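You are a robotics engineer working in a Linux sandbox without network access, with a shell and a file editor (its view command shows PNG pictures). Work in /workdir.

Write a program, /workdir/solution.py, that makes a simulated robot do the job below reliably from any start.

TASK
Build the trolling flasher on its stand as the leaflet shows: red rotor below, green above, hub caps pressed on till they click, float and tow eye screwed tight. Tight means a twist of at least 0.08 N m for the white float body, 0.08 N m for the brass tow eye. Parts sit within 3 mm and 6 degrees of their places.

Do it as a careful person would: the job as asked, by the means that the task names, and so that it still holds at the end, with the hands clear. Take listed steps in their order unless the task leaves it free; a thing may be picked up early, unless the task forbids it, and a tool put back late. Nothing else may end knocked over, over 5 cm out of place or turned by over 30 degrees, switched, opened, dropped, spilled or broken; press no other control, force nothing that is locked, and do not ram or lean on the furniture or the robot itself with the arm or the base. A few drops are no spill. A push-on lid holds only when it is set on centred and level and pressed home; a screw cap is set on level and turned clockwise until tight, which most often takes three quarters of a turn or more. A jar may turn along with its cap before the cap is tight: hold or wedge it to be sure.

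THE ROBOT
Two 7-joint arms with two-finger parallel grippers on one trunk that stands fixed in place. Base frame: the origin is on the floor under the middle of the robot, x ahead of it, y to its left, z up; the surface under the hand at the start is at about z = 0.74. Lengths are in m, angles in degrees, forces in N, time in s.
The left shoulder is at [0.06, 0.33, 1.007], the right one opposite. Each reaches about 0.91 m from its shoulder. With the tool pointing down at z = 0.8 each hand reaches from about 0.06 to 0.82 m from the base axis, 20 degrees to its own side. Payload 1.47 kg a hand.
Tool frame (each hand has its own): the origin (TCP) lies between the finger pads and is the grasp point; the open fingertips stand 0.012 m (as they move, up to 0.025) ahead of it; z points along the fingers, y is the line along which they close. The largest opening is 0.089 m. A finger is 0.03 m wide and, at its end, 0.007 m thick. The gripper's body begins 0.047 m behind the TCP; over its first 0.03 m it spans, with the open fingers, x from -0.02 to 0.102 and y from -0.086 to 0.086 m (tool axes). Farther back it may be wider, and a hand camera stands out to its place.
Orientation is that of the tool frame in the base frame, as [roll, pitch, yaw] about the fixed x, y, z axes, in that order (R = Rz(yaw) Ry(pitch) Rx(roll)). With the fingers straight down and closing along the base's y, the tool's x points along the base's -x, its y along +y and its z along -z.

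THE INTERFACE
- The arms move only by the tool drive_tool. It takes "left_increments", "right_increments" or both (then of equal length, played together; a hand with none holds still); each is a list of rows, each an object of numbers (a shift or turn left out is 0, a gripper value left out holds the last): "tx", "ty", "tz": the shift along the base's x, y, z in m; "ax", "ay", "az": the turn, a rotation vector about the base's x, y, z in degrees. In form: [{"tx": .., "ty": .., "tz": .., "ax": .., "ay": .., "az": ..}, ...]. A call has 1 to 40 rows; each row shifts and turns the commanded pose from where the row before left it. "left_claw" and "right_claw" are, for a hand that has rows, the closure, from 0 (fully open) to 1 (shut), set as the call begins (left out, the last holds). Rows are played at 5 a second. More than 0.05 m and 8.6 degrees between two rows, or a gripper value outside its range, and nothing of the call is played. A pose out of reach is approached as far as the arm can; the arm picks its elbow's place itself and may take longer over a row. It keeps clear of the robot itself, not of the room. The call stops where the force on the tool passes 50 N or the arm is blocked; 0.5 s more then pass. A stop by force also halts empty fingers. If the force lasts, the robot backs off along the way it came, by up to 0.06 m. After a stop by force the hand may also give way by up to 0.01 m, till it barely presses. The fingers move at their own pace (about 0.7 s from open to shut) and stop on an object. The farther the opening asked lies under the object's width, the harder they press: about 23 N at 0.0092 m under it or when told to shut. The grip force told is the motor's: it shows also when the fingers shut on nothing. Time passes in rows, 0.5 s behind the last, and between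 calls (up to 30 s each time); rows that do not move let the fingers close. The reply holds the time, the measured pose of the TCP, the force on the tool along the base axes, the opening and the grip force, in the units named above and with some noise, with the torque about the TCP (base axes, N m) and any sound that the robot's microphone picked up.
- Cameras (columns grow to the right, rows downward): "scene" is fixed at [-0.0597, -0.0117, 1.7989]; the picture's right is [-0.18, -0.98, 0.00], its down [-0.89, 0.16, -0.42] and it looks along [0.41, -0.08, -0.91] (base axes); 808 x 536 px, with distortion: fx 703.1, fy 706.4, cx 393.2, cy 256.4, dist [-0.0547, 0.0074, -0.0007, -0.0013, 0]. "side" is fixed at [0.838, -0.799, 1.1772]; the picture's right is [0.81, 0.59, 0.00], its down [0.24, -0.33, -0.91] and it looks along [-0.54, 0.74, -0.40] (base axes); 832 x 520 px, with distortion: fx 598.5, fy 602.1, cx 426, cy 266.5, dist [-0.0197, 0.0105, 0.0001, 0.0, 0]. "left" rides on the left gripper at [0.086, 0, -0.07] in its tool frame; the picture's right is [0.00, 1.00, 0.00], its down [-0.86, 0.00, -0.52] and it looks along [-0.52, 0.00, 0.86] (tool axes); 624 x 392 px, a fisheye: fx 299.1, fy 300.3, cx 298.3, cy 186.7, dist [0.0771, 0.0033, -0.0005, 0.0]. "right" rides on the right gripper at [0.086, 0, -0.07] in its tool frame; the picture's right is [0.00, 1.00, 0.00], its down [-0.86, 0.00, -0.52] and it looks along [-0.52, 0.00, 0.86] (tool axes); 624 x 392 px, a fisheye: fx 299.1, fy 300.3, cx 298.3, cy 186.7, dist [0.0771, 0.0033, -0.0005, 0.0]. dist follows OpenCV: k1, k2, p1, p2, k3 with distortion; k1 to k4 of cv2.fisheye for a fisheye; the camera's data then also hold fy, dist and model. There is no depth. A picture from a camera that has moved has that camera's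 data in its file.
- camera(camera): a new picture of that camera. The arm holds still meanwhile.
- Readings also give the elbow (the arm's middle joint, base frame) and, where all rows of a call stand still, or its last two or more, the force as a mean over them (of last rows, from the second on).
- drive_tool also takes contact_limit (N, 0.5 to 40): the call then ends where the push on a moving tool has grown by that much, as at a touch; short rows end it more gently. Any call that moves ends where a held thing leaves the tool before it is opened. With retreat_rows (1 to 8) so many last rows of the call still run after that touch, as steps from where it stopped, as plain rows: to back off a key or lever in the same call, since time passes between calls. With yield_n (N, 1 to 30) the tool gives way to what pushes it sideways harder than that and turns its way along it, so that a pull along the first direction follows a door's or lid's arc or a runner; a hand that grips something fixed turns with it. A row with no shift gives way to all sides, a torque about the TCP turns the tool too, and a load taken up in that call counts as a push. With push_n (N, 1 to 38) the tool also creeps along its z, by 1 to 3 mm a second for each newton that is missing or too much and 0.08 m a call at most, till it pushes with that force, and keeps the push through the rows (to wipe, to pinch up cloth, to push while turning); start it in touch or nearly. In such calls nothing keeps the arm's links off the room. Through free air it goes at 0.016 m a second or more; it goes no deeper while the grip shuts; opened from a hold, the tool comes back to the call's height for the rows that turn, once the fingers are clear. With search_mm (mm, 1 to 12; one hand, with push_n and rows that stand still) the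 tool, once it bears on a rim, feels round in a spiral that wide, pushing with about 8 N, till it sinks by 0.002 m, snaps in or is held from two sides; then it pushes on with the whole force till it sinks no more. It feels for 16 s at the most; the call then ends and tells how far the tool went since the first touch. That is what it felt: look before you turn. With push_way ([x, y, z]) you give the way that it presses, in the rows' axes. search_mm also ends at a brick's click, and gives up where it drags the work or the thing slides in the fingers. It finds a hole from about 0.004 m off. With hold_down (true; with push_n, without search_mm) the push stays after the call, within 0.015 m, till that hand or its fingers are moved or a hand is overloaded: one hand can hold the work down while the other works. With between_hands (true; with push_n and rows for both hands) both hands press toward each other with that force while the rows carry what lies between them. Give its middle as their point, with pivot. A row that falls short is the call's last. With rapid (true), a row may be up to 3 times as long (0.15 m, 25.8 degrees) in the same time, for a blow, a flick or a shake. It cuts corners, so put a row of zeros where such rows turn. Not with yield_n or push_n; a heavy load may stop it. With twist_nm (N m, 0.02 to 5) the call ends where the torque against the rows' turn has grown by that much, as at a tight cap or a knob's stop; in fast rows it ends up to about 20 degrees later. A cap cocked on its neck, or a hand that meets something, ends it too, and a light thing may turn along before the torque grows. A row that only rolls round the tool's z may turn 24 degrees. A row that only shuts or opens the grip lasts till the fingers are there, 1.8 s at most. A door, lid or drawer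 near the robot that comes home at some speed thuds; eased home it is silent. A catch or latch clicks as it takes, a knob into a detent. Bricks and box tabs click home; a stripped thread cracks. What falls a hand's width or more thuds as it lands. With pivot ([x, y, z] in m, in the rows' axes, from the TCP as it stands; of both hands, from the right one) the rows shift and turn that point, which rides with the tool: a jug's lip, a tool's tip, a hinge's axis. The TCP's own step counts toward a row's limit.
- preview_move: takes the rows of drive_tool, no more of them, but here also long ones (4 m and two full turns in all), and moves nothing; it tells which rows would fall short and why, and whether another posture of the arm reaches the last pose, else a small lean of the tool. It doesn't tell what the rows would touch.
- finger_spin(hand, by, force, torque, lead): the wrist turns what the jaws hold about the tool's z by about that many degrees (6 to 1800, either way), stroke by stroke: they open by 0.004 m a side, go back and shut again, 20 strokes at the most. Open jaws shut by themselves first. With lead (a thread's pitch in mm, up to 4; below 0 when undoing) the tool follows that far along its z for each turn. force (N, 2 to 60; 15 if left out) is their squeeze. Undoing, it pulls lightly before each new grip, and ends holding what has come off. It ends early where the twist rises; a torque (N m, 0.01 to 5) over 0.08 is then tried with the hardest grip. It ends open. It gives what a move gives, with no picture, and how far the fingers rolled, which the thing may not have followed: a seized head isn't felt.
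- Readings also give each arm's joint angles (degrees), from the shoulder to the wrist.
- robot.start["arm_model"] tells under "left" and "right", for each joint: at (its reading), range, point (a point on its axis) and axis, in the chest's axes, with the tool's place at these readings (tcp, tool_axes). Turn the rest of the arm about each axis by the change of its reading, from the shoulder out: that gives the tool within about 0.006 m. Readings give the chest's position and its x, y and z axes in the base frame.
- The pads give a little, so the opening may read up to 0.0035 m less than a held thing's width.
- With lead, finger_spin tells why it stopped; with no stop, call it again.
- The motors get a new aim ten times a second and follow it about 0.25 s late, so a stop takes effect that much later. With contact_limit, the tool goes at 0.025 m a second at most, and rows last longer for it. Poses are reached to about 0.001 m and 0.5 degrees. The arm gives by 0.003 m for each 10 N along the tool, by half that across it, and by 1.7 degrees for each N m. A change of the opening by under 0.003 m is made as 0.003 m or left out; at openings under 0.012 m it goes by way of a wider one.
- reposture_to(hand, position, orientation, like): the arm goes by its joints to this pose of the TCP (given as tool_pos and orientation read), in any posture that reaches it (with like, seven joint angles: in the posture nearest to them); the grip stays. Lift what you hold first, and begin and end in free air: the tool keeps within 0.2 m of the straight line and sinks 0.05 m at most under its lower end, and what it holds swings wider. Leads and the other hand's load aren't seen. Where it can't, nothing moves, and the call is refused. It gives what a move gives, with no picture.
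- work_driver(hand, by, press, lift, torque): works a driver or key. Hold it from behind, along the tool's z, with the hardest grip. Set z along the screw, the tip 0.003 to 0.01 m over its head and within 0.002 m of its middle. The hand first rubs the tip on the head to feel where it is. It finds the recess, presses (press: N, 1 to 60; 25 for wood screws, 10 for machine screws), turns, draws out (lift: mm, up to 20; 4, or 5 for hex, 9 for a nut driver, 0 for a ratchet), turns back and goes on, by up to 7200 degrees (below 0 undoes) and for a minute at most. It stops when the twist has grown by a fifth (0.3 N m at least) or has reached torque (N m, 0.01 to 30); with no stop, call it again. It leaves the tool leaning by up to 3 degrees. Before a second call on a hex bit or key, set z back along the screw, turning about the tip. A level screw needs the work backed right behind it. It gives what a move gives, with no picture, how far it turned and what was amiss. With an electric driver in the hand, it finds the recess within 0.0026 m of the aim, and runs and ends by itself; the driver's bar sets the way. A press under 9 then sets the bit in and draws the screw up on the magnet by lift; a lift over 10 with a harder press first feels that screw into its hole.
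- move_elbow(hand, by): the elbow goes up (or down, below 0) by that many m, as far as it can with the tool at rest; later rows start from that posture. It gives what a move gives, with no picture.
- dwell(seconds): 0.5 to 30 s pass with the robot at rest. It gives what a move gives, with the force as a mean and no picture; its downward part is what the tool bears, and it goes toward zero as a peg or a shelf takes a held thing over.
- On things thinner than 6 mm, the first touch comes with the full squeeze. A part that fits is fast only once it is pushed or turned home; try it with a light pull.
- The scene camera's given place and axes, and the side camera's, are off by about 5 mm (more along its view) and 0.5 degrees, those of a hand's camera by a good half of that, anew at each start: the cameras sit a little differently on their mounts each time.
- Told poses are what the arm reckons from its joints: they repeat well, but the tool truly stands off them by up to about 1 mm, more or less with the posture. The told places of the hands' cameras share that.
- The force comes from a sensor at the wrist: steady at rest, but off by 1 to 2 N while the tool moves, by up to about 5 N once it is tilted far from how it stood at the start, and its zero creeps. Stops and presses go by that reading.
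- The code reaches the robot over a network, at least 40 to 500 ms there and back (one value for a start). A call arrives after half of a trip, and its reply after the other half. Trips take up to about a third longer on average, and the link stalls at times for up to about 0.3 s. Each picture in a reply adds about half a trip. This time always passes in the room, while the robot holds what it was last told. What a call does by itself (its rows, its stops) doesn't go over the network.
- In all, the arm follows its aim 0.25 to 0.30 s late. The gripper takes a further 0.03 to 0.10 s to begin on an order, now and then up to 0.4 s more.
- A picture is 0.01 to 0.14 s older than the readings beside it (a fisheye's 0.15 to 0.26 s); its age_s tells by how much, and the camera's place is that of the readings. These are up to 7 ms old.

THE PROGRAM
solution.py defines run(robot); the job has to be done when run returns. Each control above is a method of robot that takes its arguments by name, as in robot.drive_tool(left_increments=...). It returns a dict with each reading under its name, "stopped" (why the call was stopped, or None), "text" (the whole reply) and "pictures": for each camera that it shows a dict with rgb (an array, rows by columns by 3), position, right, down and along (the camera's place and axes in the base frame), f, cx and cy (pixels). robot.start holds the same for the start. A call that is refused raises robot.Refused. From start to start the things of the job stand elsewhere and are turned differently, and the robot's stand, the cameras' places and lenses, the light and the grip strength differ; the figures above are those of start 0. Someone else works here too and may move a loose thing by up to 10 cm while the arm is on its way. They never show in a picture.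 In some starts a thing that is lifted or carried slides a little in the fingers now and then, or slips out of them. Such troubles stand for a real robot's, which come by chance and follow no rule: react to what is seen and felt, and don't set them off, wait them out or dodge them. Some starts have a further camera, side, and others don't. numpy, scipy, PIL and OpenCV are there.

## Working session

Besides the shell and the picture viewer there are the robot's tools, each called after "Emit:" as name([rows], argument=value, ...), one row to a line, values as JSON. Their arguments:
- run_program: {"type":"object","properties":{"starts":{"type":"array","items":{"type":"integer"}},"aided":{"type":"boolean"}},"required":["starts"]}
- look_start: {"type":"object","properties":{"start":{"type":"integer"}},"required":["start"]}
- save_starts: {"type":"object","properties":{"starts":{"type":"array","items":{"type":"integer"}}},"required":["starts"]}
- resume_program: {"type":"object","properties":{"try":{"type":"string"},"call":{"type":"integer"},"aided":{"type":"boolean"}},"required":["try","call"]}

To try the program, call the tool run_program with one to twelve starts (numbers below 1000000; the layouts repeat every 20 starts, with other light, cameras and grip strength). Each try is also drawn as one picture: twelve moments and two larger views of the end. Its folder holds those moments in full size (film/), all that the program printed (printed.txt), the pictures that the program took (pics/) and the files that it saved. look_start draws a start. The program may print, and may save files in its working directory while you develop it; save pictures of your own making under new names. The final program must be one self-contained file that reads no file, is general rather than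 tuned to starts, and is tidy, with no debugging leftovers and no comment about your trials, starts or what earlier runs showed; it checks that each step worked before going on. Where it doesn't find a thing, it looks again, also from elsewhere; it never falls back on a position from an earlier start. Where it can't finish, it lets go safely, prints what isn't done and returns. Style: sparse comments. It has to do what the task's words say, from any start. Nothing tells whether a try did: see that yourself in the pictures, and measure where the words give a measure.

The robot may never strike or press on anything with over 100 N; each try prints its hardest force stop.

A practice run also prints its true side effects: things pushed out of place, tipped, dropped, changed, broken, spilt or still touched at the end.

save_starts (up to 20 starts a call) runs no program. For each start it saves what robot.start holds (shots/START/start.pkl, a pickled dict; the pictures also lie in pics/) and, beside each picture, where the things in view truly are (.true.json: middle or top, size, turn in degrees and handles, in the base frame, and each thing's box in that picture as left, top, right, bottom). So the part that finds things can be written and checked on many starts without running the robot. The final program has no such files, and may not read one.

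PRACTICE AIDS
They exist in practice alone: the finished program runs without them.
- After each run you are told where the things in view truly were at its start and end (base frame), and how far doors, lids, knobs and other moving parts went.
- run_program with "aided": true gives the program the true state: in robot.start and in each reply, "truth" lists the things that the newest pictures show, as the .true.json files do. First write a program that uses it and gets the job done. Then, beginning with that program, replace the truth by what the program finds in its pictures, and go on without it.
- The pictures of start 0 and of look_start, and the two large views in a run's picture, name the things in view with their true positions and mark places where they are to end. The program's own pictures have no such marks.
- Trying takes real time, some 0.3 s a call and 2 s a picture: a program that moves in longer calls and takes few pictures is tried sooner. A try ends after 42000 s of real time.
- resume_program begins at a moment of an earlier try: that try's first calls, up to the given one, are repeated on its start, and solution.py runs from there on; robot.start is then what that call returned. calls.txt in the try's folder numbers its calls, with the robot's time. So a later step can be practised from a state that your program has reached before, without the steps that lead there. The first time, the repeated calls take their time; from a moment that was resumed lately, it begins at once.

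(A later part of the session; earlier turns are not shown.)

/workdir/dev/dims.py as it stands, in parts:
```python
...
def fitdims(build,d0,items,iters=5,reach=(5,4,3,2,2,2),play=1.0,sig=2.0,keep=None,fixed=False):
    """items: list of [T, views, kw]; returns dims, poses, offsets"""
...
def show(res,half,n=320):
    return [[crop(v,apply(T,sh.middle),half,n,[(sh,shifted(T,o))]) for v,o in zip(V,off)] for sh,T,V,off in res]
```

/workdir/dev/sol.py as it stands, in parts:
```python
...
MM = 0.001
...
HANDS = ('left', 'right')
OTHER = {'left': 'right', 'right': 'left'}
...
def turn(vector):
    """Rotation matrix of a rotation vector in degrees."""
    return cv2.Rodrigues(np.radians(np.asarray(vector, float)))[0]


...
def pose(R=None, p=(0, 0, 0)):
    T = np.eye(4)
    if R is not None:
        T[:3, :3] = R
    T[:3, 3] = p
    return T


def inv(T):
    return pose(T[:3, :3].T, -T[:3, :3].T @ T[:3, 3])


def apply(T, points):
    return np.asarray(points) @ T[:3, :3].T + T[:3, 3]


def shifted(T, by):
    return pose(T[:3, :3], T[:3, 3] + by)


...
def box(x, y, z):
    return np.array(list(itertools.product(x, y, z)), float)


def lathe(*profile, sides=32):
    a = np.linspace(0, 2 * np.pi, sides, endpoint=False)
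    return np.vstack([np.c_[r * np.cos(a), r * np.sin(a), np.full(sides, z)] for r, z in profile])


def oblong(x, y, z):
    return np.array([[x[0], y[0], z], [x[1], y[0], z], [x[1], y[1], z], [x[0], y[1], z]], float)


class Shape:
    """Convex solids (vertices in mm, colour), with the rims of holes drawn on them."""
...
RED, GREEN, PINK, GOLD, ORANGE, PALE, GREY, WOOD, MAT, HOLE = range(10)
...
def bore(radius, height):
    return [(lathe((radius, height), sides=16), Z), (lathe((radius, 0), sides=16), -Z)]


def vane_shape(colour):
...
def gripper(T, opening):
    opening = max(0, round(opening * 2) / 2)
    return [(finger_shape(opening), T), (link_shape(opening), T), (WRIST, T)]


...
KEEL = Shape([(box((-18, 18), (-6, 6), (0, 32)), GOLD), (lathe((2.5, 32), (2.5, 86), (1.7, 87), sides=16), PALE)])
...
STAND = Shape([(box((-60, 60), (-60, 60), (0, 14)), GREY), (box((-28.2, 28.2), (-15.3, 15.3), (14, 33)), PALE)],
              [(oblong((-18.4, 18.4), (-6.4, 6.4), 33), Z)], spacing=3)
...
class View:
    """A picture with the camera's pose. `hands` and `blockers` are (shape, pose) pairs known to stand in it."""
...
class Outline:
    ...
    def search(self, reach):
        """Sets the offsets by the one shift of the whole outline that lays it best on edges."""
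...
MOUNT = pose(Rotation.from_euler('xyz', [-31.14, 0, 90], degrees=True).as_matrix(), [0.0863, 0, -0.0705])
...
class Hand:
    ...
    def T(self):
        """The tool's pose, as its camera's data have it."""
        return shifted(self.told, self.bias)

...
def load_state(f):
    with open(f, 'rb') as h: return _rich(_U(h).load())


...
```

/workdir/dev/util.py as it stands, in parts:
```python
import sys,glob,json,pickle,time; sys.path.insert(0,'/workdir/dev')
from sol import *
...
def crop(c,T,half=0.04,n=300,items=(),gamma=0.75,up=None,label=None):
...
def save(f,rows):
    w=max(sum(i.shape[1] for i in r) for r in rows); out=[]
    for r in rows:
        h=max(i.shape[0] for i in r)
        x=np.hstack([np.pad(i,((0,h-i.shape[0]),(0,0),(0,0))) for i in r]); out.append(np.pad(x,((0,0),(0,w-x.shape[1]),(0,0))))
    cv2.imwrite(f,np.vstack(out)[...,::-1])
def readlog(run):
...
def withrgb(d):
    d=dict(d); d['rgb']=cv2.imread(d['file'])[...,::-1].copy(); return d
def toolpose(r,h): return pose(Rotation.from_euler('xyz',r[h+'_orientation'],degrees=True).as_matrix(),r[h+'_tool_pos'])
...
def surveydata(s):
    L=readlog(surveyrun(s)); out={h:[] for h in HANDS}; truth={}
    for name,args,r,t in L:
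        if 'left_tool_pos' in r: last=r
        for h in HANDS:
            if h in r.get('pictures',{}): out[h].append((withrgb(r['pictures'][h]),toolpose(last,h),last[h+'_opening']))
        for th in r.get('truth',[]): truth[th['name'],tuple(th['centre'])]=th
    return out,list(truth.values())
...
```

```bash
cd /workdir && cut -c1-260 runs/010_start5/notes.txt | head -120; echo ======; cut -c1-260 runs/010_start2/notes.txt | head -30
```

```text
[30 t34 c18] survey [ 0.52 -0. ] 90.06 [('green hub', [411, -349, 759], 0, 3008), ('red hub', [372, 302, 759], 25, 2226), ('green cap', [390, -265, 754], 0, 1948), ('red cap', [440, 304, 754], 0, 1914), ('red vane', [521, 321, 768], 1, 1307), ('green vane', [5
[30 t34 c18] ======== step 0 keel
[35 t56 c19] examined keel flat 787.86 moved [-0.89 -1.05 -0.19] tilt 0.14 0.28 ((0.82), (0.61))
[35 t56 c20] plan 0.31 left width 12 q 0.31 lean 0.28 hand over False
[37 t59 c20] last look [ 0.67 -0.06 -0.37] 0.05 ((0.75), (0.79))
[39 t64 c20] at grasp [ 0.82 -0.11 0.69] [-0.1 0. 0.3]
[43 t67 c20] shut 12.0 of 12 [0.1 0.1 0.3] 28.5
[45 t68 c20] grip left [-2.4 -0.1 2.55] [-1.01 0.37 0.27] judge 0.44 0.84 opening 12.0
[49 t73 c20] sight [-0.73 -0.82 -1.63] [ 0.04 -0.23 -0.17] apart [0.04 0.29 0.95] ((0.92), (0.53))
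[49 t73 c20] grip left [ 2.12 0.13 -2.99] [-0.06 -0.58 -0.28] judge 0.9 0.67 opening 12.0
[52 t74 c20] sight [-1.07 -0.84 -1.5 ] [ 0.23 -0.06 -0.19] apart [0.02 1.06 0.59] ((0.92), (0.50))
[52 t74 c20] grip left [ 0.03 -0.04 -0.12] [0.02 0.48 0.13] judge 0.88 0.68 opening 12.0
[54 t76 c20] before descent [ 0.25 -0.22 21.98] entry 19.0 lean 1.02
[55 t79 c20] entered [ 0. 0.09 11.79] [ 0.4 -0.1 -1.4]
[56 t80 c20] stopped left stopped in row 5 (left hand): the force on the tool changed by as much as was asked; the commanded pose now lies on the row's line, as far along as th [-0.2 0.3 0.2]
[56 t80 c20] down [-0.49 -0.69 3.89] [-0.2 0.3 0.2]
[60 t83 c20] sight [-0.67 -0.21 -2.5 ] [ 0.22 -0.05 -0.2 ] apart [-0.37 0.42 1.61] ((0.92), (0.50))
[60 t83 c20] placed keel [-0.14 -0.15 2.78] [ 0.29 -0.11 0.63] ((0.87), (0.78))
[60 t83 c20] ======== step 1 bead
[66 t92 c22] examined bead flat 317.69 moved [-0.21 -0.83 0.15] tilt 0.02 0.03 ((0.99), (0.71))
[66 t92 c22] plan 1.84 right width 14.8 q 1.44 lean 0.03 hand over False
[66 t92 c22] making way for right
[69 t98 c23] last look [ 0.07 -0.21 0.51] 0.24 ((0.99), (0.76))
[71 t102 c23] at grasp [-0.42 0.21 -0.44] [ 0.2 0.1 -0.1]
[72 t103 c23] shut 13.9 of 14.8 [0.3 0. 0.2] 27.7
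[74 t104 c23] grip right [-2.36 -0.41 4.01] [ 0.02 -2.37 0.07] judge 0.98 0.61 opening 13.9
[79 t110 c23] sight [-0.12 -0.49 -0.25] [-0.58 0.42 0.15] apart [ 0.65 -0.7 1.26] ((0.86), (0.73))
[79 t110 c23] grip right [ 1.2 0.2 -1.16] [-0.28 -0.25 -0.05] judge 0.84 0.61 opening 13.9
[82 t112 c23] sight [-0.09 -1.16 -0.44] [-0.31 0.64 -0.08] apart [ 0.88 -0.4 1.38] ((0.84), (0.75))
[82 t112 c23] grip right [ 0.27 -0.09 -0.47] [0.03 0.8 0.06] judge 0.92 0.64 opening 13.9
[86 t117 c23] before descent [-0.65 0.54 58.81] entry 55.0 lean 1.32
[87 t119 c23] entered [-0.46 -0.19 50.01] [-0.3 -0.6 4.7]
[88 t120 c23] stopped right stopped in row 3 (right hand): the force on the tool changed by as much as was asked; the commanded pose now lies on the row's line, as far along as t [ 0.1 -0.4 0.8]
[88 t120 c23] down [-0.48 -0.19 49.71] [ 0.1 -0.4 0.8]
[92 t122 c23] sight [ 0.41 -0.92 -0.5 ] [-0.28 0.68 -0.48] apart [ 0.4 -0.8 1.13] ((0.84), (0.71))
[92 t122 c23] placed bead [0.04 0.09 0.47] [-0.55 0.49 0.44] ((0.81), (0.70))
[92 t122 c23] ======== step 2 red hub
[96 t129 c25] examined red hub free 2398.13 moved [-0.72 -0.34 0.82] tilt 24.95 24.99 ((0.98), (0.62))
[96 t129 c26] plan 1.78 left width 56 q 1.35 lean 8.26 hand over False
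[98 t132 c26] last look [0.54 0.42 0.1 ] 0.33 ((0.99), (0.84))
[100 t136 c26] at grasp [ 0.77 -0. -0.41] [0.4 0. 0.3]
[103 t140 c26] shut 56.9 of 56 [0. 0.1 0.1] 27.3
[105 t141 c26] grip left [-0.39 0.1 0.06] [ 0.06 -0.25 -0.31] judge 0.89 0.75 opening 56.9
[105 t141 c26] making way for left
[111 t151 c27] sight [-0.43 0.69 1.43] [ 0.32 -0.55 -0.49] apart [ 2.04 -0.05 0.26] ((0.86), (0.65))
[111 t151 c27] grip left [-1.87 -0.12 1.74] [ 0.22 -0.5 0.05] judge 0.84 0.7 opening 56.9
[114 t152 c27] sight [-0.37 0.49 1.44] [ 0.24 -0.43 -0.51] apart [ 1.76 -0.43 0.65] ((0.88), (0.65))
[114 t152 c27] grip left [-0.12 -0.06 0.11] [ 0.09 -0.09 0.21] judge 0.84 0.69 opening 56.9
[115 t154 c27] before descent [-0.31 -0.02 45.97] entry 43.0 lean 28.7
[116 t156 c27] entered [-0.76 -0.33 35.78] [ 0.3 -0.4 -0.7]
[117 t159 c27] down [-0.52 -0.88 0.38] [-0.3 0.4 3. ]
[121 t161 c27] sight [-0.78 0.23 1.74] [ 0.16 0.05 -0.68] apart [ 1.22 -1.44 -1.04] ((0.82), (0.64))
[121 t161 c27] placed red hub [2.1 0.41 1.43] [-0.36 -0.24 0.17] ((0.92), (0.52))
[121 t161 c27] ======== step 3 red vane
[126 t168 c28] examined red vane seated 901.28 moved [-0.61 -0.74 -0.03] tilt 0.94 0.46 ((0.94), (0.69))
[126 t168 c29] plan 2.21 left width 12 q 1.1 lean 19.6 hand over False
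[128 t172 c29] last look [-0.38 0.17 0.16] 0.32 ((0.96), (0.69))
[130 t177 c29] at grasp [-0.53 -0.27 0.4 ] [ 0.2 -0.1 -0.1]
[131 t178 c29] shut 12.0 of 12 [ 0.3 -0.1 0. ] 28.3
[133 t178 c29] grip left [ 0.1 -0.25 -0.53] [-0.91 -0.66 0.72] judge 0.97 0.68 opening 12.0
[139 t185 c29] sight [3.37 0.28 3.39] [-0.21 -0.18 -0.23] apart [-1.2 -1.08 -0.72] ((0.96), (0.74))
[139 t185 c29] grip left [ 0.74 -0.13 -1.49] [ 0.41 0.79 -0.06] judge 0.95 0.64 opening 12.0
[142 t187 c29] sight [2.85 0.58 2.57] [-0.72 -0.21 0.35] apart [-1. -1.8 0.3] ((0.95), (0.73))
[142 t187 c29] grip left [-0.25 -0.01 0.66] [-0.46 -0.28 0.12] judge 0.96 0.64 opening 12.0
[146 t191 c29] before descent [ 0.33 -0.14 13.61] entry 10.0 lean 19.6
[147 t193 c29] entered [-0.46 0.29 3.12] [ 0.1 -0.2 -0.1]
[148 t194 c29] down [0.13 0.02 0.41] [-0.6 0.6 4.2]
[152 t197 c29] sight [3.04 0.88 2.79] [-0.24 0.4 0.86] apart [-1.04 -1.28 -0.39] ((0.97), (0.70))
[152 t197 c29] placed red vane [-0.29 -0.34 0.59] [ 0. 0.63 -0.04] ((0.98), (0.66))
[152 t197 c29] ======== step 4 red vane
[158 t206 c30] examined red vane free 898.11 moved [ 0.01 -0.73 0.43] tilt 72.19 73.73 ((0.93), (0.69))
[158 t206 c31] plan 6.87 right width 1 q 1.26 lean 49.88 hand over True
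[159 t208 c31] making way for right
[163 t214 c31] last look [0.49 0.7 0.7 ] 0.16 ((0.97), (0.63))
[165 t218 c31] at grasp [1.14 0.19 0.02] [0.4 0.2 0.2]
[167 t220 c31] shut 1.2 of 1 [0.5 0.1 0.4] 24.5
[169 t221 c31] grip right [-0.81 0.04 -0.22] [ 0.14 0.93 -0.49] judge 0.29 0.33 opening 1.2
[169 t221 c31] hand over 1.95 width 12 q 1.12 at [0.4 0.17 0.82]
[174 t227 c32] seen by taker [-0.61 -1.85 0.4 ] 1.18 ((0.97), (0.78))
[176 t232 c32] at grasp [-0.08 0.48 0.25] [ 0.4 0.9 -1.2]
[177 t233 c32] shut 12.0 of 12 [ 0.6 1.2 -0.8] 27.7
[180 t236 c32] grip left [-0.99 -0.23 0.33] [-0.29 -0.02 0.29] judge 0.97 0.83 opening 12.0
[180 t236 c32] making way for left
[187 t248 c32] sight [-0.34 -0.53 3.32] [-0.39 0.11 -0.51] apart [-0.54 -0.96 -0.33] ((0.97), (0.66))
[187 t248 c32] grip left [ 1.38 0.19 -2.21] [ 0.92 0.47 -0.15] judge 0.88 0.65 opening 12.0
[190 t249 c32] sight [-0.35 -0.3 3.35] [-0.61 0.17 -0.58] apart [-0.6 -1.28 -0.59] ((0.94), (0.64))
[190 t249 c32] grip left [-0.33 -0.07 0. ] [-0.29 0.16 0.03] judge 0.84 0.68 opening 12.0
[193 t254 c32] before descent [ 0.23 0.3 12.85] entry 10.0 lean 30.82
[194 t256 c32] entered [0.2 0.3 3.25] [ 0.4 -0.5 -0.2]
[195 t257 c32] down [0.19 0.37 0.25] [-0.7 0.3 4.1]
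[199 t259 c33] sight [-0.27 -0.23 2.91] [-0.58 -0.72 0.08] apart [-0.72 -1.27 -0.47] ((0.97), (0.64))
[199 t259 c33] placed red vane [-0.32 0.19 0.5 ] [-0.64 -0.86 -0.38] ((0.91), (0.60))
[199 t259 c33] ======== step 5 red vane
[204 t266 c33] examined red vane free 762.53 moved [-1.32 -0.45 -0.38] tilt 73.39 74.01 ((0.97), (0.67))
[204 t266 c33] plan 5.99 left width 1 q 1.05 lean 46.26 hand over True
[207 t271 c34] last look [-0.19 1.05 0.05] 0.42 ((0.92), (0.76))
[209 t275 c34] at grasp [-0.32 -0.23 -0.29] [ 0. -0.8 0.1]
[210 t276 c34] shut 1.2 of 1 [ 0. -0.6 0.4] 23.5
[212 t277 c34] grip left [-0.01 -0.25 0.01] [-0.57 -0.13 0.64] judge 0.35 0.52 opening 1.2
[212 t277 c34] hand over 2.04 width 12 q 1.42 at [0.44 0.22 0.82]
[218 t285 c34] seen by taker [ 0.28 0.19 -1.2 ] 0.52 ((0.95), (0.72))
[220 t289 c34] at grasp [ 0.01 0.73 -0.28] [ 0.5 -0.3 0.3]
[221 t290 c34] shut 12.0 of 12 [0.3 0.3 0.2] 28.3
[224 t293 c34] grip right [-1.23 -0.32 1.7 ] [ 0.54 -0.38 -0.21] judge 0.92 0.64 opening 12.0
[230 t301 c34] sight [-0.84 -0.86 3.27] [-1.07 -0.24 0.22] apart [-0.65 0.21 -1.43] ((0.96), (0.63))
[230 t301 c34] grip right [ 1.1 0.22 -0.9 ] [ 1.47 -0.23 -0.88] judge 0.93 0.65 opening 12.0
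[233 t303 c35] sight [-0.93 -1.49 4.46] [-1.58 -0.37 0.39] apart [-0.57 0.95 -2.76] ((0.96), (0.64))
[233 t303 c35] grip right [ 0.75 0.18 -1.07] [ 0.79 0.38 -0.31] judge 0.94 0.71 opening 12.0
[237 t307 c35] before descent [-0.25 0.53 13.14] entry 10.0 lean 18.62
[238 t309 c35] entered [ 0.12 -0.28 2.64] [0.2 0. 0. ]
[239 t310 c35] down [ 0.27 -1.13 0.23] [-0.4 -0.4 3.7]
[243 t312 c35] sight [-1.52 -1.16 4.03] [-2.04 -1.06 -1.17] apart [-0.07 0.65 -1.67] ((0.94), (0.48))
[243 t312 c35] placed red vane [ 0.46 -0.09 0.2 ] [-0.22 -1.49 0.89] ((0.96), (0.74))
[243 t312 c35] ======== step 6 red vane
[247 t318 c36] examined red vane free 1245.35 moved [-1.6 -0.79 -0.55] tilt 72.3 75.36 ((0.95), (0.37))
[247 t318 c36] plan 6.27 left width 1 q 1.05 lean 45.32 hand over True
[250 t322 c36] last look [0.39 1.64 0.23] 0.57 ((0.81), (0.55))
[252 t327 c36] at grasp [-0.54 0.11 -0.74] [-0.1 -0.6 0.6]
[255 t330 c36] shut 1.2 of 1 [-0.1 -0.6 0.7] 23.6
[257 t330 c36] grip left [-0.91 -0.2 -0.86] [-0.73 0.34 0.48] judge 0.25 0.47 opening 1.2
======
[30 t35 c18] survey [0.58 0.04] 74.84 [('green hub', [470, -218, 759], 0, 3122), ('red hub', [490, 484, 755], 18, 2715), ('red cap', [490, 355, 754], 0, 1878), ('green cap', [400, -307, 742], 0, 1667), ('red vane', [571, 434, 767], 1, 1354), ('red vane', [572,
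[30 t35 c18] ======== step 0 keel
[35 t57 c19] examined keel flat 825.6 moved [-0.89 -0.03 -0.27] tilt 0.11 0.15 ((0.81), (0.57))
[35 t57 c19] plan 0.31 left width 12 q 0.31 lean 0.15 hand over False
[37 t61 c20] last look [ 0.48 -0.42 -0.12] 0.03 ((0.81), (0.69))
[39 t65 c20] at grasp [-0.35 0.79 0.41] [-0.5 0.1 -0.4]
[43 t69 c20] shut 11.9 of 12 [ 0. 0.6 -0.4] 27.9
[45 t70 c20] grip left [-1.54 0.08 1.8 ] [-0.63 -0.11 -0.32] judge 0.76 0.7 opening 11.9
[49 t77 c20] sight [-1.2 -1.38 -2.17] [-0.26 -0.55 0. ] apart [ 0.49 -0.19 1.94] ((0.92), (0.49))
[49 t77 c20] grip left [ 1.12 0.02 -1.99] [0.1 0.1 0.04] judge 0.86 0.64 opening 11.9
[52 t78 c20] sight [-1.46 -1.34 -2.27] [-0.07 -0.4 0.09] apart [0.62 0.05 1.77] ((0.92), (0.45))
[52 t78 c20] grip left [-0.05 -0.02 0.39] [-0.09 0.82 0.16] judge 0.88 0.69 opening 11.9
[56 t83 c20] before descent [-0.82 -0.7 22.58] entry 19.0 lean 0.76
[57 t85 c20] entered [ 0.39 -0.14 12.89] [ 2.2 -0.3 -1.7]
[58 t87 c20] stopped left stopped in row 5 (left hand): the force on the tool changed by as much as was asked; the commanded pose now lies on the row's line, as far along as th [ 0.6 0. -0.4]
[58 t87 c20] down [ 0.3 -0.34 3.79] [ 0.6 0. -0.4]
[62 t89 c20] sight [-1.21 -1.46 -2.17] [-0.02 -0.35 0.13] apart [0.31 0.27 1.67] ((0.92), (0.45))
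[62 t89 c20] placed keel [0.74 0.26 2.64] [ 0.54 -0.17 -0.13] ((0.83), (0.74))
[62 t89 c20] ======== step 1 bead
[68 t98 c21] examined bead flat 309.46 moved [-0.42 1.11 0.05] tilt 0.01 0.02 ((0.99), (0.65))
[68 t98 c22] plan 1.78 left width 14.8 q 1.44 lean 0.02 hand over False
[70 t102 c22] last look [ 0.09 -0.32 0.33] 26.03 ((0.99), (0.75))
[70 t102 c22] Traceback (most recent call last):
  File "solution.py", line 2143, in run
    _run(_Logged(robot))
    ~~~~^^^^^^^^^^^^^^^^
  File "solution.py", line 2016, in run
    Job(robot).build()
    ~~~~~~~~~~~~~~~~^^
  File "solution.py", line 2005, in build
```

View /workdir/runs/010_start5/film.png

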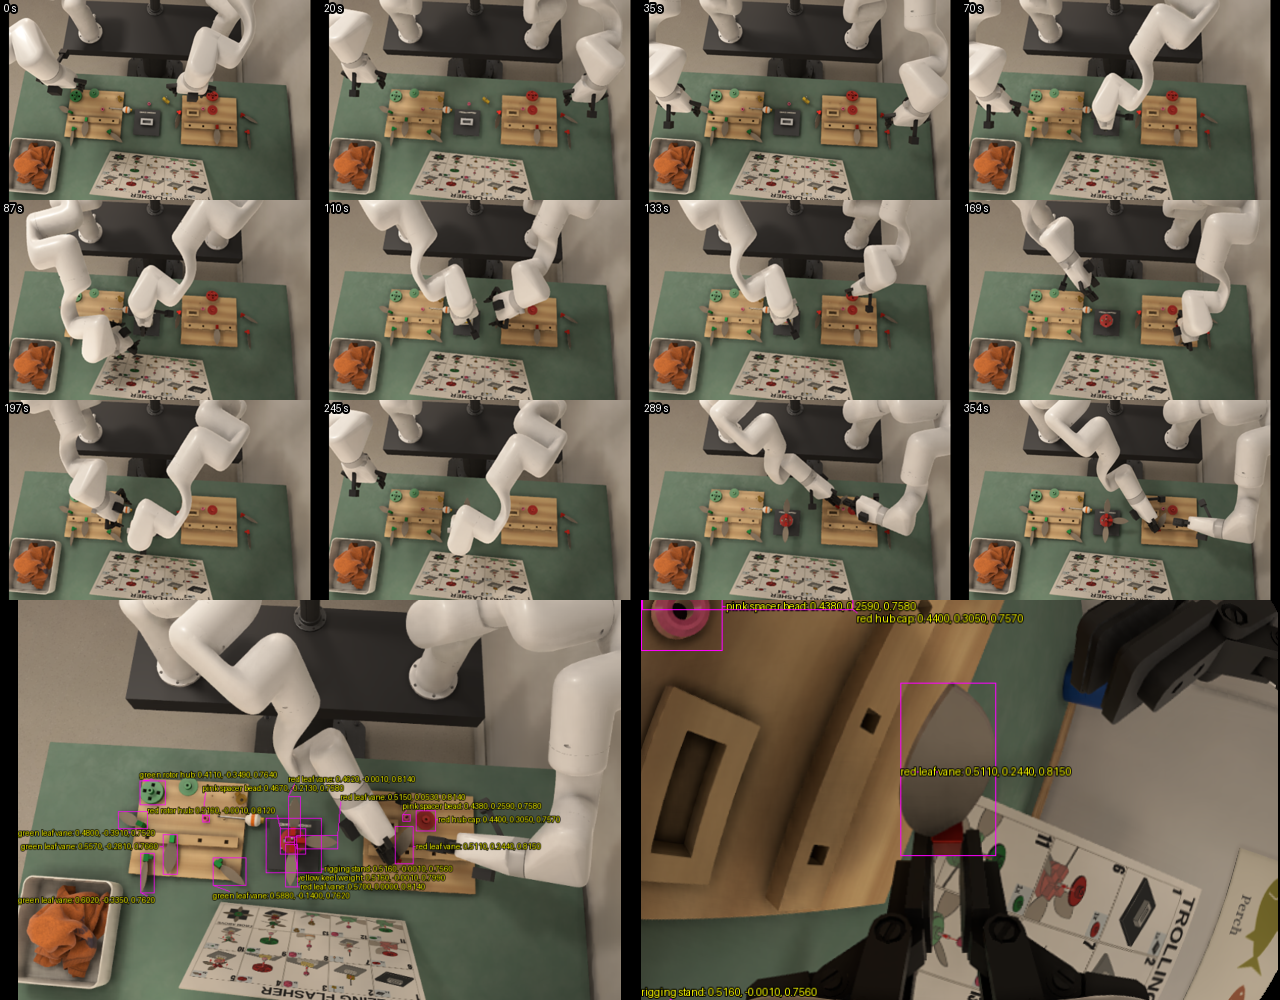

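```bash
cd /workdir
cat > dev/mont.py <<'EOF'
import sys,glob,cv2,numpy as np,re
# mont.py RUN PATTERN [lo hi] [cols] -> tmp/m.jpg
run,pat=sys.argv[1:3]; lo,hi=(int(sys.argv[3]),int(sys.argv[4])) if len(sys.argv)>4 else (0,9999); W=int(sys.argv[5]) if len(sys.argv)>5 else 1440
F=[f for f in sorted(glob.glob(f'/workdir/runs/{run}/show_*.jpg')) if re.search(pat,f.split('/')[-1]) and lo<=int(f.split('show_')[1][:4])<=hi]
rows=[[]]
for f in F:
    im=cv2.imread(f)
    if rows[-1] and sum(i.shape[1] for i in rows[-1])+im.shape[1]>W: rows.append([])
    rows[-1].append(im)
w=max(sum(i.shape[1] for i in r) for r in rows); out=[]
for r in rows:
    h=max(i.shape[0] for i in r); x=np.hstack([np.pad(i,((0,h-i.shape[0]),(0,0),(0,0))) for i in r]); out.append(np.pad(x,((0,0),(0,w-x.shape[1]),(0,0))))
cv2.imwrite('/workdir/tmp/m.jpg',np.vstack(out),[cv2.IMWRITE_JPEG_QUALITY,92]); print(len(F),np.vstack(out).shape)
EOF
ls runs/010_start5 | head -70 | tr '\n' ' '; python dev/mont.py 010_start5 'aim|placed' 52 152; tail -n +121 runs/010_start5/notes.txt | cut -c1-200 | head -12
```

```text
calls.txt film film.png log.pkl notes.txt pics printed.txt show_0035_001_examine_keel.jpg show_0045_002_held_keel.jpg show_0049_003_aim_keel.jpg show_0052_004_aim_keel.jpg show_0060_005_placed_keel.jpg show_0066_006_examine_bead.jpg show_0074_007_held_bead.jpg show_0079_008_aim_bead.jpg show_0082_009_aim_bead.jpg show_0092_010_placed_bead.jpg show_0096_011_examine_red_hub.jpg show_0105_012_held_red_hub.jpg show_0111_013_aim_red_hub.jpg show_0114_014_aim_red_hub.jpg show_0121_015_placed_red_hub.jpg show_0126_016_examine_red_vane.jpg show_0133_017_held_red_vane.jpg show_0139_018_aim_red_vane.jpg show_0142_019_aim_red_vane.jpg show_0152_020_placed_red_vane.jpg show_0158_021_examine_red_vane.jpg show_0169_022_held_red_vane.jpg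 show_0174_023_hand_over.jpg show_0180_024_held_red_vane.jpg show_0187_025_aim_red_vane.jpg show_0190_026_aim_red_vane.jpg show_0199_027_placed_red_vane.jpg show_0204_028_examine_red_vane.jpg show_0212_029_held_red_vane.jpg show_0218_030_hand_over.jpg show_0224_031_held_red_vane.jpg show_0230_032_aim_red_vane.jpg show_0233_033_aim_red_vane.jpg show_0243_034_placed_red_vane.jpg show_0247_035_examine_red_vane.jpg show_0257_036_held_red_vane.jpg show_0263_037_hand_over.jpg show_0273_038_held_red_vane.jpg solution.py state_0030.pkl state_0060.pkl state_0092.pkl state_0121.pkl state_0152.pkl state_0199.pkl state_0243.pkl 11 (2160, 1440, 3)
[257 t330 c36] hand over 2.27 width 12 q 1.38 at [0.55 0.23 0.81]
[263 t342 c36] seen by taker [-0.96 -1.8 -1.42] 2.49 ((0.85), (0.61))
[265 t346 c36] at grasp [-0.96 0.9 0.12] [0.6 0.2 0. ]
[270 t351 c36] shut 12.0 of 12 [ 1.5 0.6 -0.1] 28.1
[273 t353 c36] grip right [-0.41 -0.25 -0.67] [0.17 0.51 0.74] judge 0.94 0.74 opening 12.0
[273 t353 c37] Traceback (most recent call last):
  File "solution.py", line 2143, in run
    _run(_Logged(robot))
    ~~~~^^^^^^^^^^^^^^^^
  File "solution.py", line 2016, in run
    Job(robot).build()
    ~~~~~~~~~~~~~~~~^^
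```

View /workdir/tmp/m.jpg

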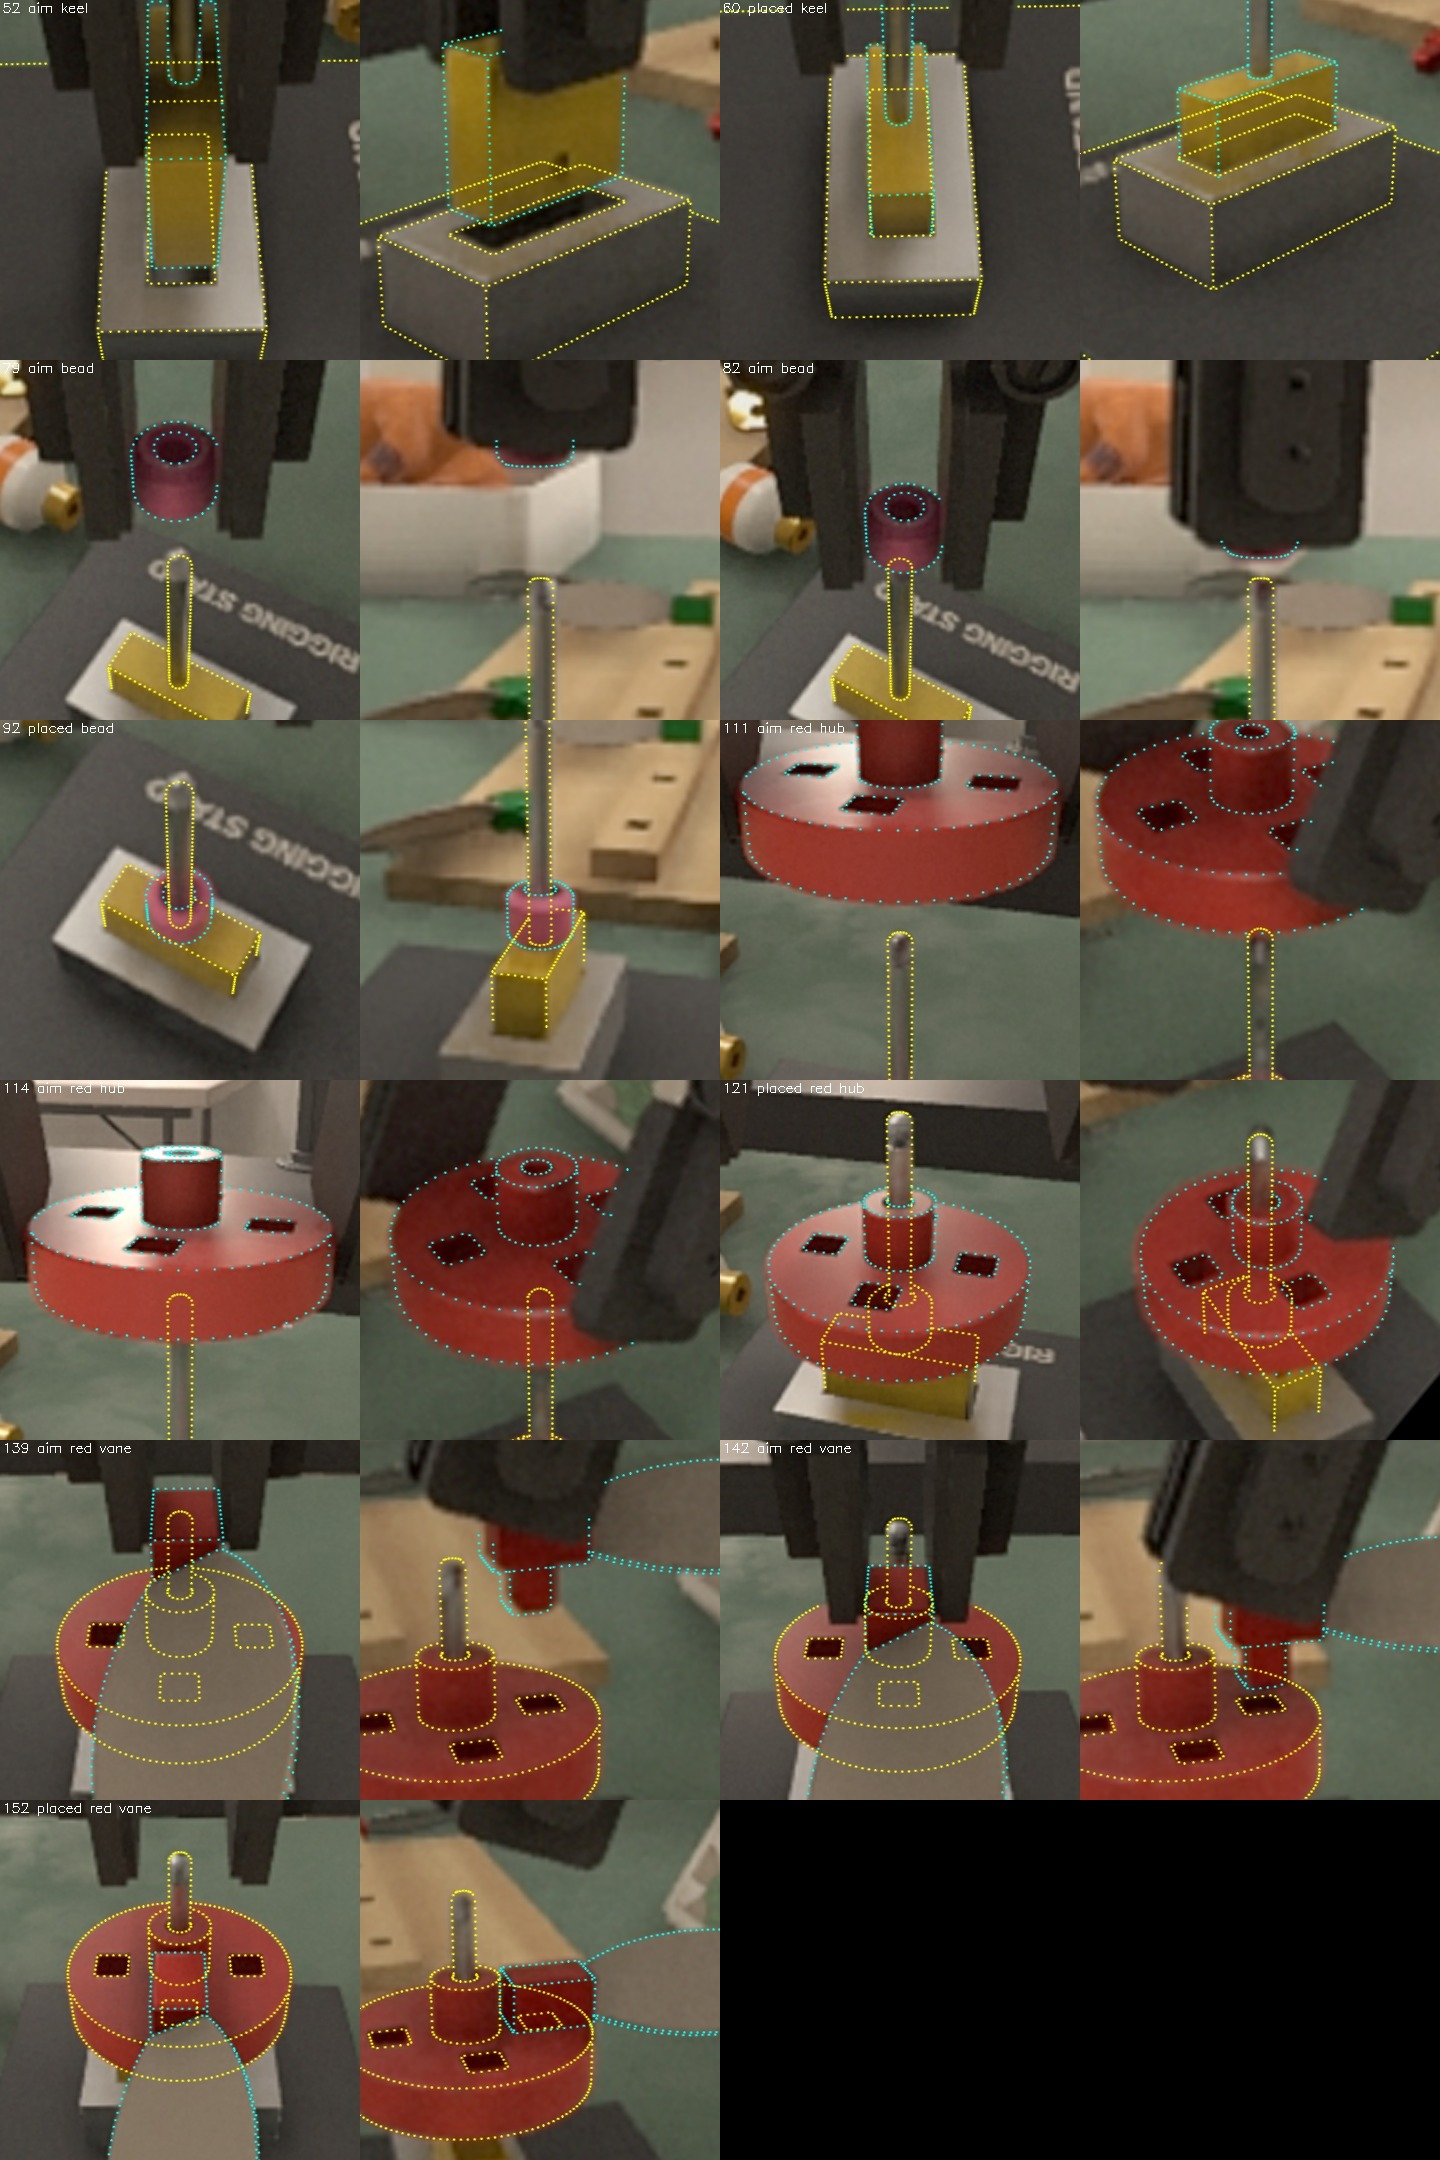

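```bash
cd /workdir && export OMP_NUM_THREADS=1 && cat > tmp/l1.py <<'EOF'
import sys; sys.path.insert(0,'/workdir/dev')
from util import *
L=readlog('/workdir/runs/010_start5')
print(L[-1][:3]); r=[x[2] for x in L if isinstance(x[2],dict) and 'left_tool_pos' in x[2]][-1]
print({k:r[k] for k in r if 'joint' in k or 'pos' in k or 'orient' in k}); print(list(r))
for n in (56,87,88,148): print(n,L[n][0],L[n][2]['text'][:900].replace('\n',' | '),'\n')
EOF
python tmp/l1.py; cat dev/dims.py; tail -5 runs/010_start5/calls.txt | cut -c1-300
```

```text
('reposture_to', {'hand': 'right', 'position': [0.514845879576586, -0.026511104350184778, 0.9438874374800433], 'orientation': [-179.73338837171724, 30.503923209093507, -89.29231489083816], 'like': [24.120595696434794, 8.237798412589429, 0.9607858580396665, 116.75756305092852, 38.05517399523579, 47.94328764513106, 90.1564832428636]}, 'it found no way there; nothing moved')
{'left_tool_pos': [0.5151, 0.3086, 0.8629], 'left_orientation': [-122.8, -7.7, 172.1], 'left_joint angles': [-19.4, 28.2, -0.2, 108.0, 45.7, 85.8, 135.0], 'right_tool_pos': [0.531, 0.205, 0.8215], 'right_orientation': [123.8, -0.1, 130.3], 'right_joint angles': [57.7, 47.1, -4.2, 106.5, 20.9, -30.1, -97.4], "left joints allow a turn about the tool's z of": [360.0, -40.0], 'chest position': [-0.0, -0.0001, 1.007]}
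['stopped', 'text', 'time', 'left_tool_pos', 'left_orientation', 'left_wrist_force', 'left_moment', 'left_opening', 'left_grasp_force', 'left_joint angles', 'left_elbow', 'right_tool_pos', 'right_orientation', 'right_wrist_force', 'right_moment', 'right_opening', 'right_grasp_force', 'right_joint angles', 'right_elbow', "left joints allow a turn about the tool's z of", 'chest position', 'chest axes', 'truth', 'pictures']
56 drive_tool time: 80.4 | left_tool_pos: [0.5158, -0.0013, 0.8066] | left_orientation: [-179.1, 0.1, 90.1] | left_wrist_force: [-0.2, 0.3, 0.2] | left_moment: [0.03, 0.02, -0.01] | left_opening: 0.012 | left_grasp_force: 28.4 | left_joint angles: [36.5, 29.6, -0.8, 104.3, 1.3, 46.8, 125.1] | left_elbow: [0.2129, 0.217, 1.2358] | right_tool_pos: [0.5831, -0.0682, 0.8362] | right_orientation: [-180.0, 27.1, -44.9] | right_wrist_force: [0.0, 0.0, 0.0] | right_moment: [0.02, -0.01, -0.02] | right_opening: 0.0888 | right_grasp_force: 0.0 | right_joint angles: [15.7, 39.7, 2.9, 83.4, 23.4, 71.4, 52.6] | right_elbow: [0.278, -0.2661, 1.1992] | left joints allow a turn about the tool's z of: [330.0, -80.0] | chest position: [-0.0, -0.0001, 1.007] | chest axes: [[1.0, 0.0, 0.0], [0.0, 1.0, 0.0], [0.0, 0.0, 1.0]] | stopped in row 5 (left hand): the force on the tool changed by as much as was asked; the commanded pose now lies on the row's line, as f 

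87 drive_tool time: 119.0 | left_tool_pos: [0.4882, 0.0998, 0.8864] | left_orientation: [179.8, 36.8, 104.8] | left_wrist_force: [0.4, 0.9, -0.7] | left_moment: [-0.15, 0.04, -0.05] | left_opening: 0.0888 | left_grasp_force: 0.0 | left_joint angles: [16.0, 1.2, 4.6, 137.1, 60.7, 33.9, 75.7] | left_elbow: [0.115, 0.31, 1.299] | right_tool_pos: [0.5162, -0.0016, 0.8658] | right_orientation: [-179.5, -1.2, 30.0] | right_wrist_force: [-0.3, -0.6, 4.7] | right_moment: [-0.08, 0.05, 0.0] | right_opening: 0.0139 | right_grasp_force: 27.5 | right_joint angles: [36.8, 22.7, -1.3, 104.6, 1.1, 51.5, 4.9] | right_elbow: [0.1901, -0.2339, 1.2572] | right joints allow a turn about the tool's z of: [180.0, -210.0] | chest position: [-0.0001, -0.0001, 1.007] | chest axes: [[1.0, 0.0, 0.0001], [0.0, 1.0, 0.0], [-0.0001, 0.0, 1.0]] 

88 drive_tool time: 120.3 | left_tool_pos: [0.4883, 0.0999, 0.8864] | left_orientation: [179.9, 36.8, 104.8] | left_wrist_force: [0.4, 0.9, -0.6] | left_moment: [-0.15, 0.03, -0.05] | left_opening: 0.0888 | left_grasp_force: 0.0 | left_joint angles: [16.0, 1.2, 4.6, 137.1, 60.7, 33.9, 75.7] | left_elbow: [0.115, 0.31, 1.299] | right_tool_pos: [0.5161, -0.0016, 0.8655] | right_orientation: [-179.6, -1.4, 30.0] | right_wrist_force: [0.1, -0.4, 0.8] | right_moment: [-0.02, 0.04, 0.01] | right_opening: 0.0139 | right_grasp_force: 28.1 | right_joint angles: [36.7, 22.6, -1.2, 104.9, 1.0, 51.1, 5.0] | right_elbow: [0.1901, -0.2349, 1.2567] | right joints allow a turn about the tool's z of: [200.0, -210.0] | chest position: [-0.0, -0.0001, 1.007] | chest axes: [[1.0, 0.0, 0.0], [0.0, 1.0, 0.0], [0.0, 0.0, 1.0]] | stopped in row 3 (right hand): the force on the tool changed by as much as was asked; the commanded pose now lies on the row's line, as  

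148 drive_tool time: 194.2 | left_tool_pos: [0.5344, -0.0008, 0.8457] | left_orientation: [-179.6, 19.7, 1.0] | left_wrist_force: [-0.6, 0.6, 4.2] | left_moment: [0.04, 0.14, -0.01] | left_opening: 0.012 | left_grasp_force: 27.7 | left_joint angles: [29.4, 42.3, 2.2, 75.0, 8.7, 79.8, 29.4] | left_elbow: [0.2651, 0.212, 1.1888] | right_tool_pos: [0.5057, -0.0932, 0.8821] | right_orientation: [-179.9, 26.9, -105.0] | right_wrist_force: [0.4, 0.0, 0.1] | right_moment: [-0.01, 0.06, -0.01] | right_opening: 0.0888 | right_grasp_force: 0.1 | right_joint angles: [24.7, 5.1, -2.0, 131.3, 41.1, 33.1, 94.8] | right_elbow: [0.1319, -0.2989, 1.2941] | left joints allow a turn about the tool's z of: [230.0, -160.0] | chest position: [-0.0001, -0.0001, 1.007] | chest axes: [[1.0, 0.0, 0.0001], [0.0, 1.0, 0.0], [-0.0001, 0.0, 1.0]] 

from util import *
from scipy.spatial import cKDTree
def fitdims(build,d0,items,iters=5,reach=(5,4,3,2,2,2),play=1.0,sig=2.0,keep=None,fixed=False):
    """items: list of [T, views, kw]; returns dims, poses, offsets"""
    names=list(d0); d=np.array([d0[k] for k in names],float); dini=d.copy()
    mk=lambda d,kw: build(**dict(zip(names,d)),**kw)
    for it in range(iters):
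        Js=[];rs=[];ws=[];blocks=[]; offs=[]
        for item in items:
            T,V,kw=item; sh=mk(d,kw)
            if fixed: off=np.zeros((len(V),3))
            else: T,off=refine(sh,T,V,(reach[it],)*2+(2,),play=play)
            item[0]=T; offs.append(off)
            pert=[mk(d+0.15*np.eye(len(d))[k],kw) for k in range(len(d))]
            Jd=[];Jp=[]
            for k,(v,o) in enumerate(zip(V,off)):
                S=shifted(T,o); l=Outline(v,sh,S)
                if len(l.uv)<3: continue
                l.measure(reach[it]); J=np.zeros((len(l.uv),len(d))); w=l.weight*l.strength
                if keep: w=w*keep(l)
                for j,p in enumerate(pert):
                    m=Outline(v,p,S); dist,i=cKDTree(np.c_[m.points/MM,m.side*3]).query(np.c_[l.points/MM,l.side*3])
                    J[:,j]=np.clip(((m.uv[i]-l.uv)*l.across).sum(1)/0.15,-8,8)*(dist<1.5)*(np.abs(np.linalg.norm(m.points[i]-l.points,axis=1))>1e-9)
                side=l.side@T[:3,:3].T; K=np.zeros((len(side),6+3*len(V))); K[:,:3]=K[:,6+3*k:9+3*k]=side*MM; K[:,3:6]=np.cross(apply(T,l.points)-T[:3,3],side)*0.01
                Jd.append(J); Jp.append(K*l.scale[:,None]*(not fixed)); rs.append(l.offset); ws.append(w/(1+(l.offset/(0.35*reach[it]))**2)**2)
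            Js.append(np.vstack(Jd)); blocks.append(np.vstack(Jp))
        from scipy.linalg import block_diag
        J=np.c_[np.vstack(Js),block_diag(*blocks)]; r=np.concatenate(rs); w=np.concatenate(ws)
        P=np.eye(J.shape[1])*0.01; P[:len(d),:len(d)]=np.eye(len(d))/sig**2
        k=len(d)
        for b in blocks: P[k+6:k+b.shape[1],k+6:k+b.shape[1]]=np.eye(b.shape[1]-6)/play**2; k+=b.shape[1]
        H=(J.T*w)@J/0.36+P; g=(J.T*w)@r/0.36; g[:len(d)]-=(d-dini)/sig**2
        x=np.linalg.solve(H,g); d=d+x[:len(d)]
    sd=np.sqrt(np.diag(np.linalg.inv(H)))
    print('rms',round(float(np.sqrt((w*r*r).sum()/w.sum())),3),' '.join(f'{n}={v:.2f}({s:.2f})' for n,v,s in zip(names,d,sd)))
    return [(mk(d,kw),T,V,o) for (T,V,kw),o in zip(items,offs)]
def show(res,half,n=320):
    return [[crop(v,apply(T,sh.middle),half,n,[(sh,shifted(T,o))]) for v,o in zip(V,off)] for sh,T,V,off in res]
269 349.8 s drive_tool
270 350.9 s drive_tool
271 352.3 s drive_tool
272 353.4 s drive_tool
273 353.5 s camera
```

```bash
cd /workdir && export OMP_NUM_THREADS=1 && cat >> dev/util.py <<'EOF'
class Run:
    """A try's log: view(n) is the picture of call n as the program saw it; state(n) the last checkpoint before it."""
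    def __init__(s,name):
        s.dir='/workdir/runs/'+name; s.L=readlog(s.dir); s.states=sorted(glob.glob(s.dir+'/state_*.pkl'))
    def state(s,n): return load_state(([f for f in s.states if int(f[-8:-4])<=n] or s.states[:1])[-1])
    def reading(s,n): return next(x[2] for x in s.L[n::-1] if isinstance(x[2],dict) and 'left_tool_pos' in x[2])
    def view(s,n):
        h=s.L[n][1]['camera']; st=s.state(n)['hands'][h]; r=s.reading(n); v=View(withrgb(s.L[n][2]['pictures'][h]),st['cast'])
        v.tool=v.T@inv(MOUNT); v.T=v.tool@st['mount']; v.name=f'{n} {h}'; o=OTHER[h]
        v.hands=gripper(v.tool,r[h+'_opening']/MM+0.8)[:2]+gripper(toolpose(r,o),r[o+'_opening']/MM+0.8); return v
    def cams(s,lo,hi): return [n for n in range(lo,min(hi+1,len(s.L))) if s.L[n][0]=='camera' and s.L[n][1]['camera'] in HANDS]
EOF
cat > tmp/f1.py <<'EOF'
import sys; sys.path.insert(0,'/workdir/dev')
from dims import *
R5,R2=Run('010_start5'),Run('010_start2')
def stand(bx,by,h,p,sx,sy,ox): return Shape([(box((-60, 60), (-60, 60), (0, p)), GREY), (box((-bx, bx), (-by, by), (p, h)), PALE)],[(oblong((-sx+ox, sx+ox), (-sy, sy), h), Z)], spacing=2)
items=[]
for R,ns in((R5,(48,49)),(R2,(48,49))):
    V=[R.view(n) for n in ns]; S=R.state(40)['room'].stand
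    for v in V: v.blockers=[(KEEL,V[0].tool@pose(turn(X*180),[0,0,0.045]))]
    items.append([S,V,{}])
a=fitdims(stand,dict(bx=28,by=15,h=32.5,p=14,sx=18.6,sy=6.6,ox=0),items)
def keel(x,y,r,top): return Shape([(box((-x,x),(-y,y),(0,32)),GOLD),(lathe((r,32),(r,top-2),(r*.7,top-.6),(r*.3,top),sides=16),PALE)])
items=[]
for R,ns in((R5,(78,79)),(R5,(110,111)),(R5,(59,60)),(R2,(61,62))):
    V=[R.view(n) for n in ns]; S=R.state(ns[0])['room'].stand
    for v in V: v.blockers=[(STAND,S)]
    items.append([shifted(S,Z*0.016),V,{}])
b=fitdims(keel,dict(x=18,y=6,r=2.2,top=87),items)
def hub(r,h,br,top,hr,hh,bo):
    holes=[(oblong((hr-hh,hr+hh),(-hh,hh),h)@turn(Z*90*k).T,Z) for k in range(4)]
    return Shape([(lathe((r,0),(r,h),sides=64),RED),(lathe((br,h),(br,top)),RED)],holes+bore(bo,top),spacing=1.5)
items=[]
for ns in((120,121),(138,139),(141,142)):
    V=[R5.view(n) for n in ns]; items.append([shifted(R5.state(121)['parts'][2].T,Z*0.002),V,{}])
c=fitdims(hub,dict(r=28,h=12,br=7.5,top=24,hr=17,hh=4.2,bo=2.8),items)
def vane(x0,x1,y,h,p,pl):
    s=vane_shape(RED); return Shape([(box((x0,x1),(-y,y),(0,h)),RED),(np.vstack([box((-p,p),(-p,p),(1-pl,0)),oblong((1-p,p-1),(1-p,p-1),-pl)]),RED),(s.solids[2][0]/MM,PALE)])
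items=[]
for n in (139,142,187,190,230,233):
    V=[R5.view(n-1),R5.view(n)]; P=R5.state({139:152,142:152,187:199,190:199}.get(n,243))['parts'][-1].T
    items.append([shifted(P,Z*(0.035 if n in(139,187,230) else 0.018)),V,{}])
d=fitdims(vane,dict(x0=-7.5,x1=11,y=6,h=11,p=4,pl=10),items,reach=(9,5,3,2,2,2),iters=6)
save('tmp/a.jpg',[show(a,0.04)[0]+show(b,0.045)[1],sum(show(c,0.035)[:2],[]),[crop(v,apply(T,[0,0,0]),0.02,320,[(sh,shifted(T,o))]) for sh,T,V,off in d[:4] for v,o in list(zip(V,off))[1:]]])
EOF
python tmp/f1.py
```

```text
rms 0.263 bx=28.01(0.07) by=15.39(0.03) h=30.41(0.10) p=10.91(0.08) sx=18.05(0.14) sy=6.09(0.08) ox=0.22(0.14)
rms 0.277 x=17.76(0.07) y=5.96(0.03) r=2.31(0.02) top=87.18(0.24)
rms 0.282 r=28.32(0.09) h=11.56(0.07) br=7.26(0.04) top=23.87(0.10) hr=17.02(0.07) hh=4.08(0.03) bo=3.22(0.10)
rms 0.3 x0=-7.55(0.10) x1=11.38(0.10) y=5.70(0.02) h=11.00(0.06) p=3.85(0.04) pl=9.88(0.11)
```

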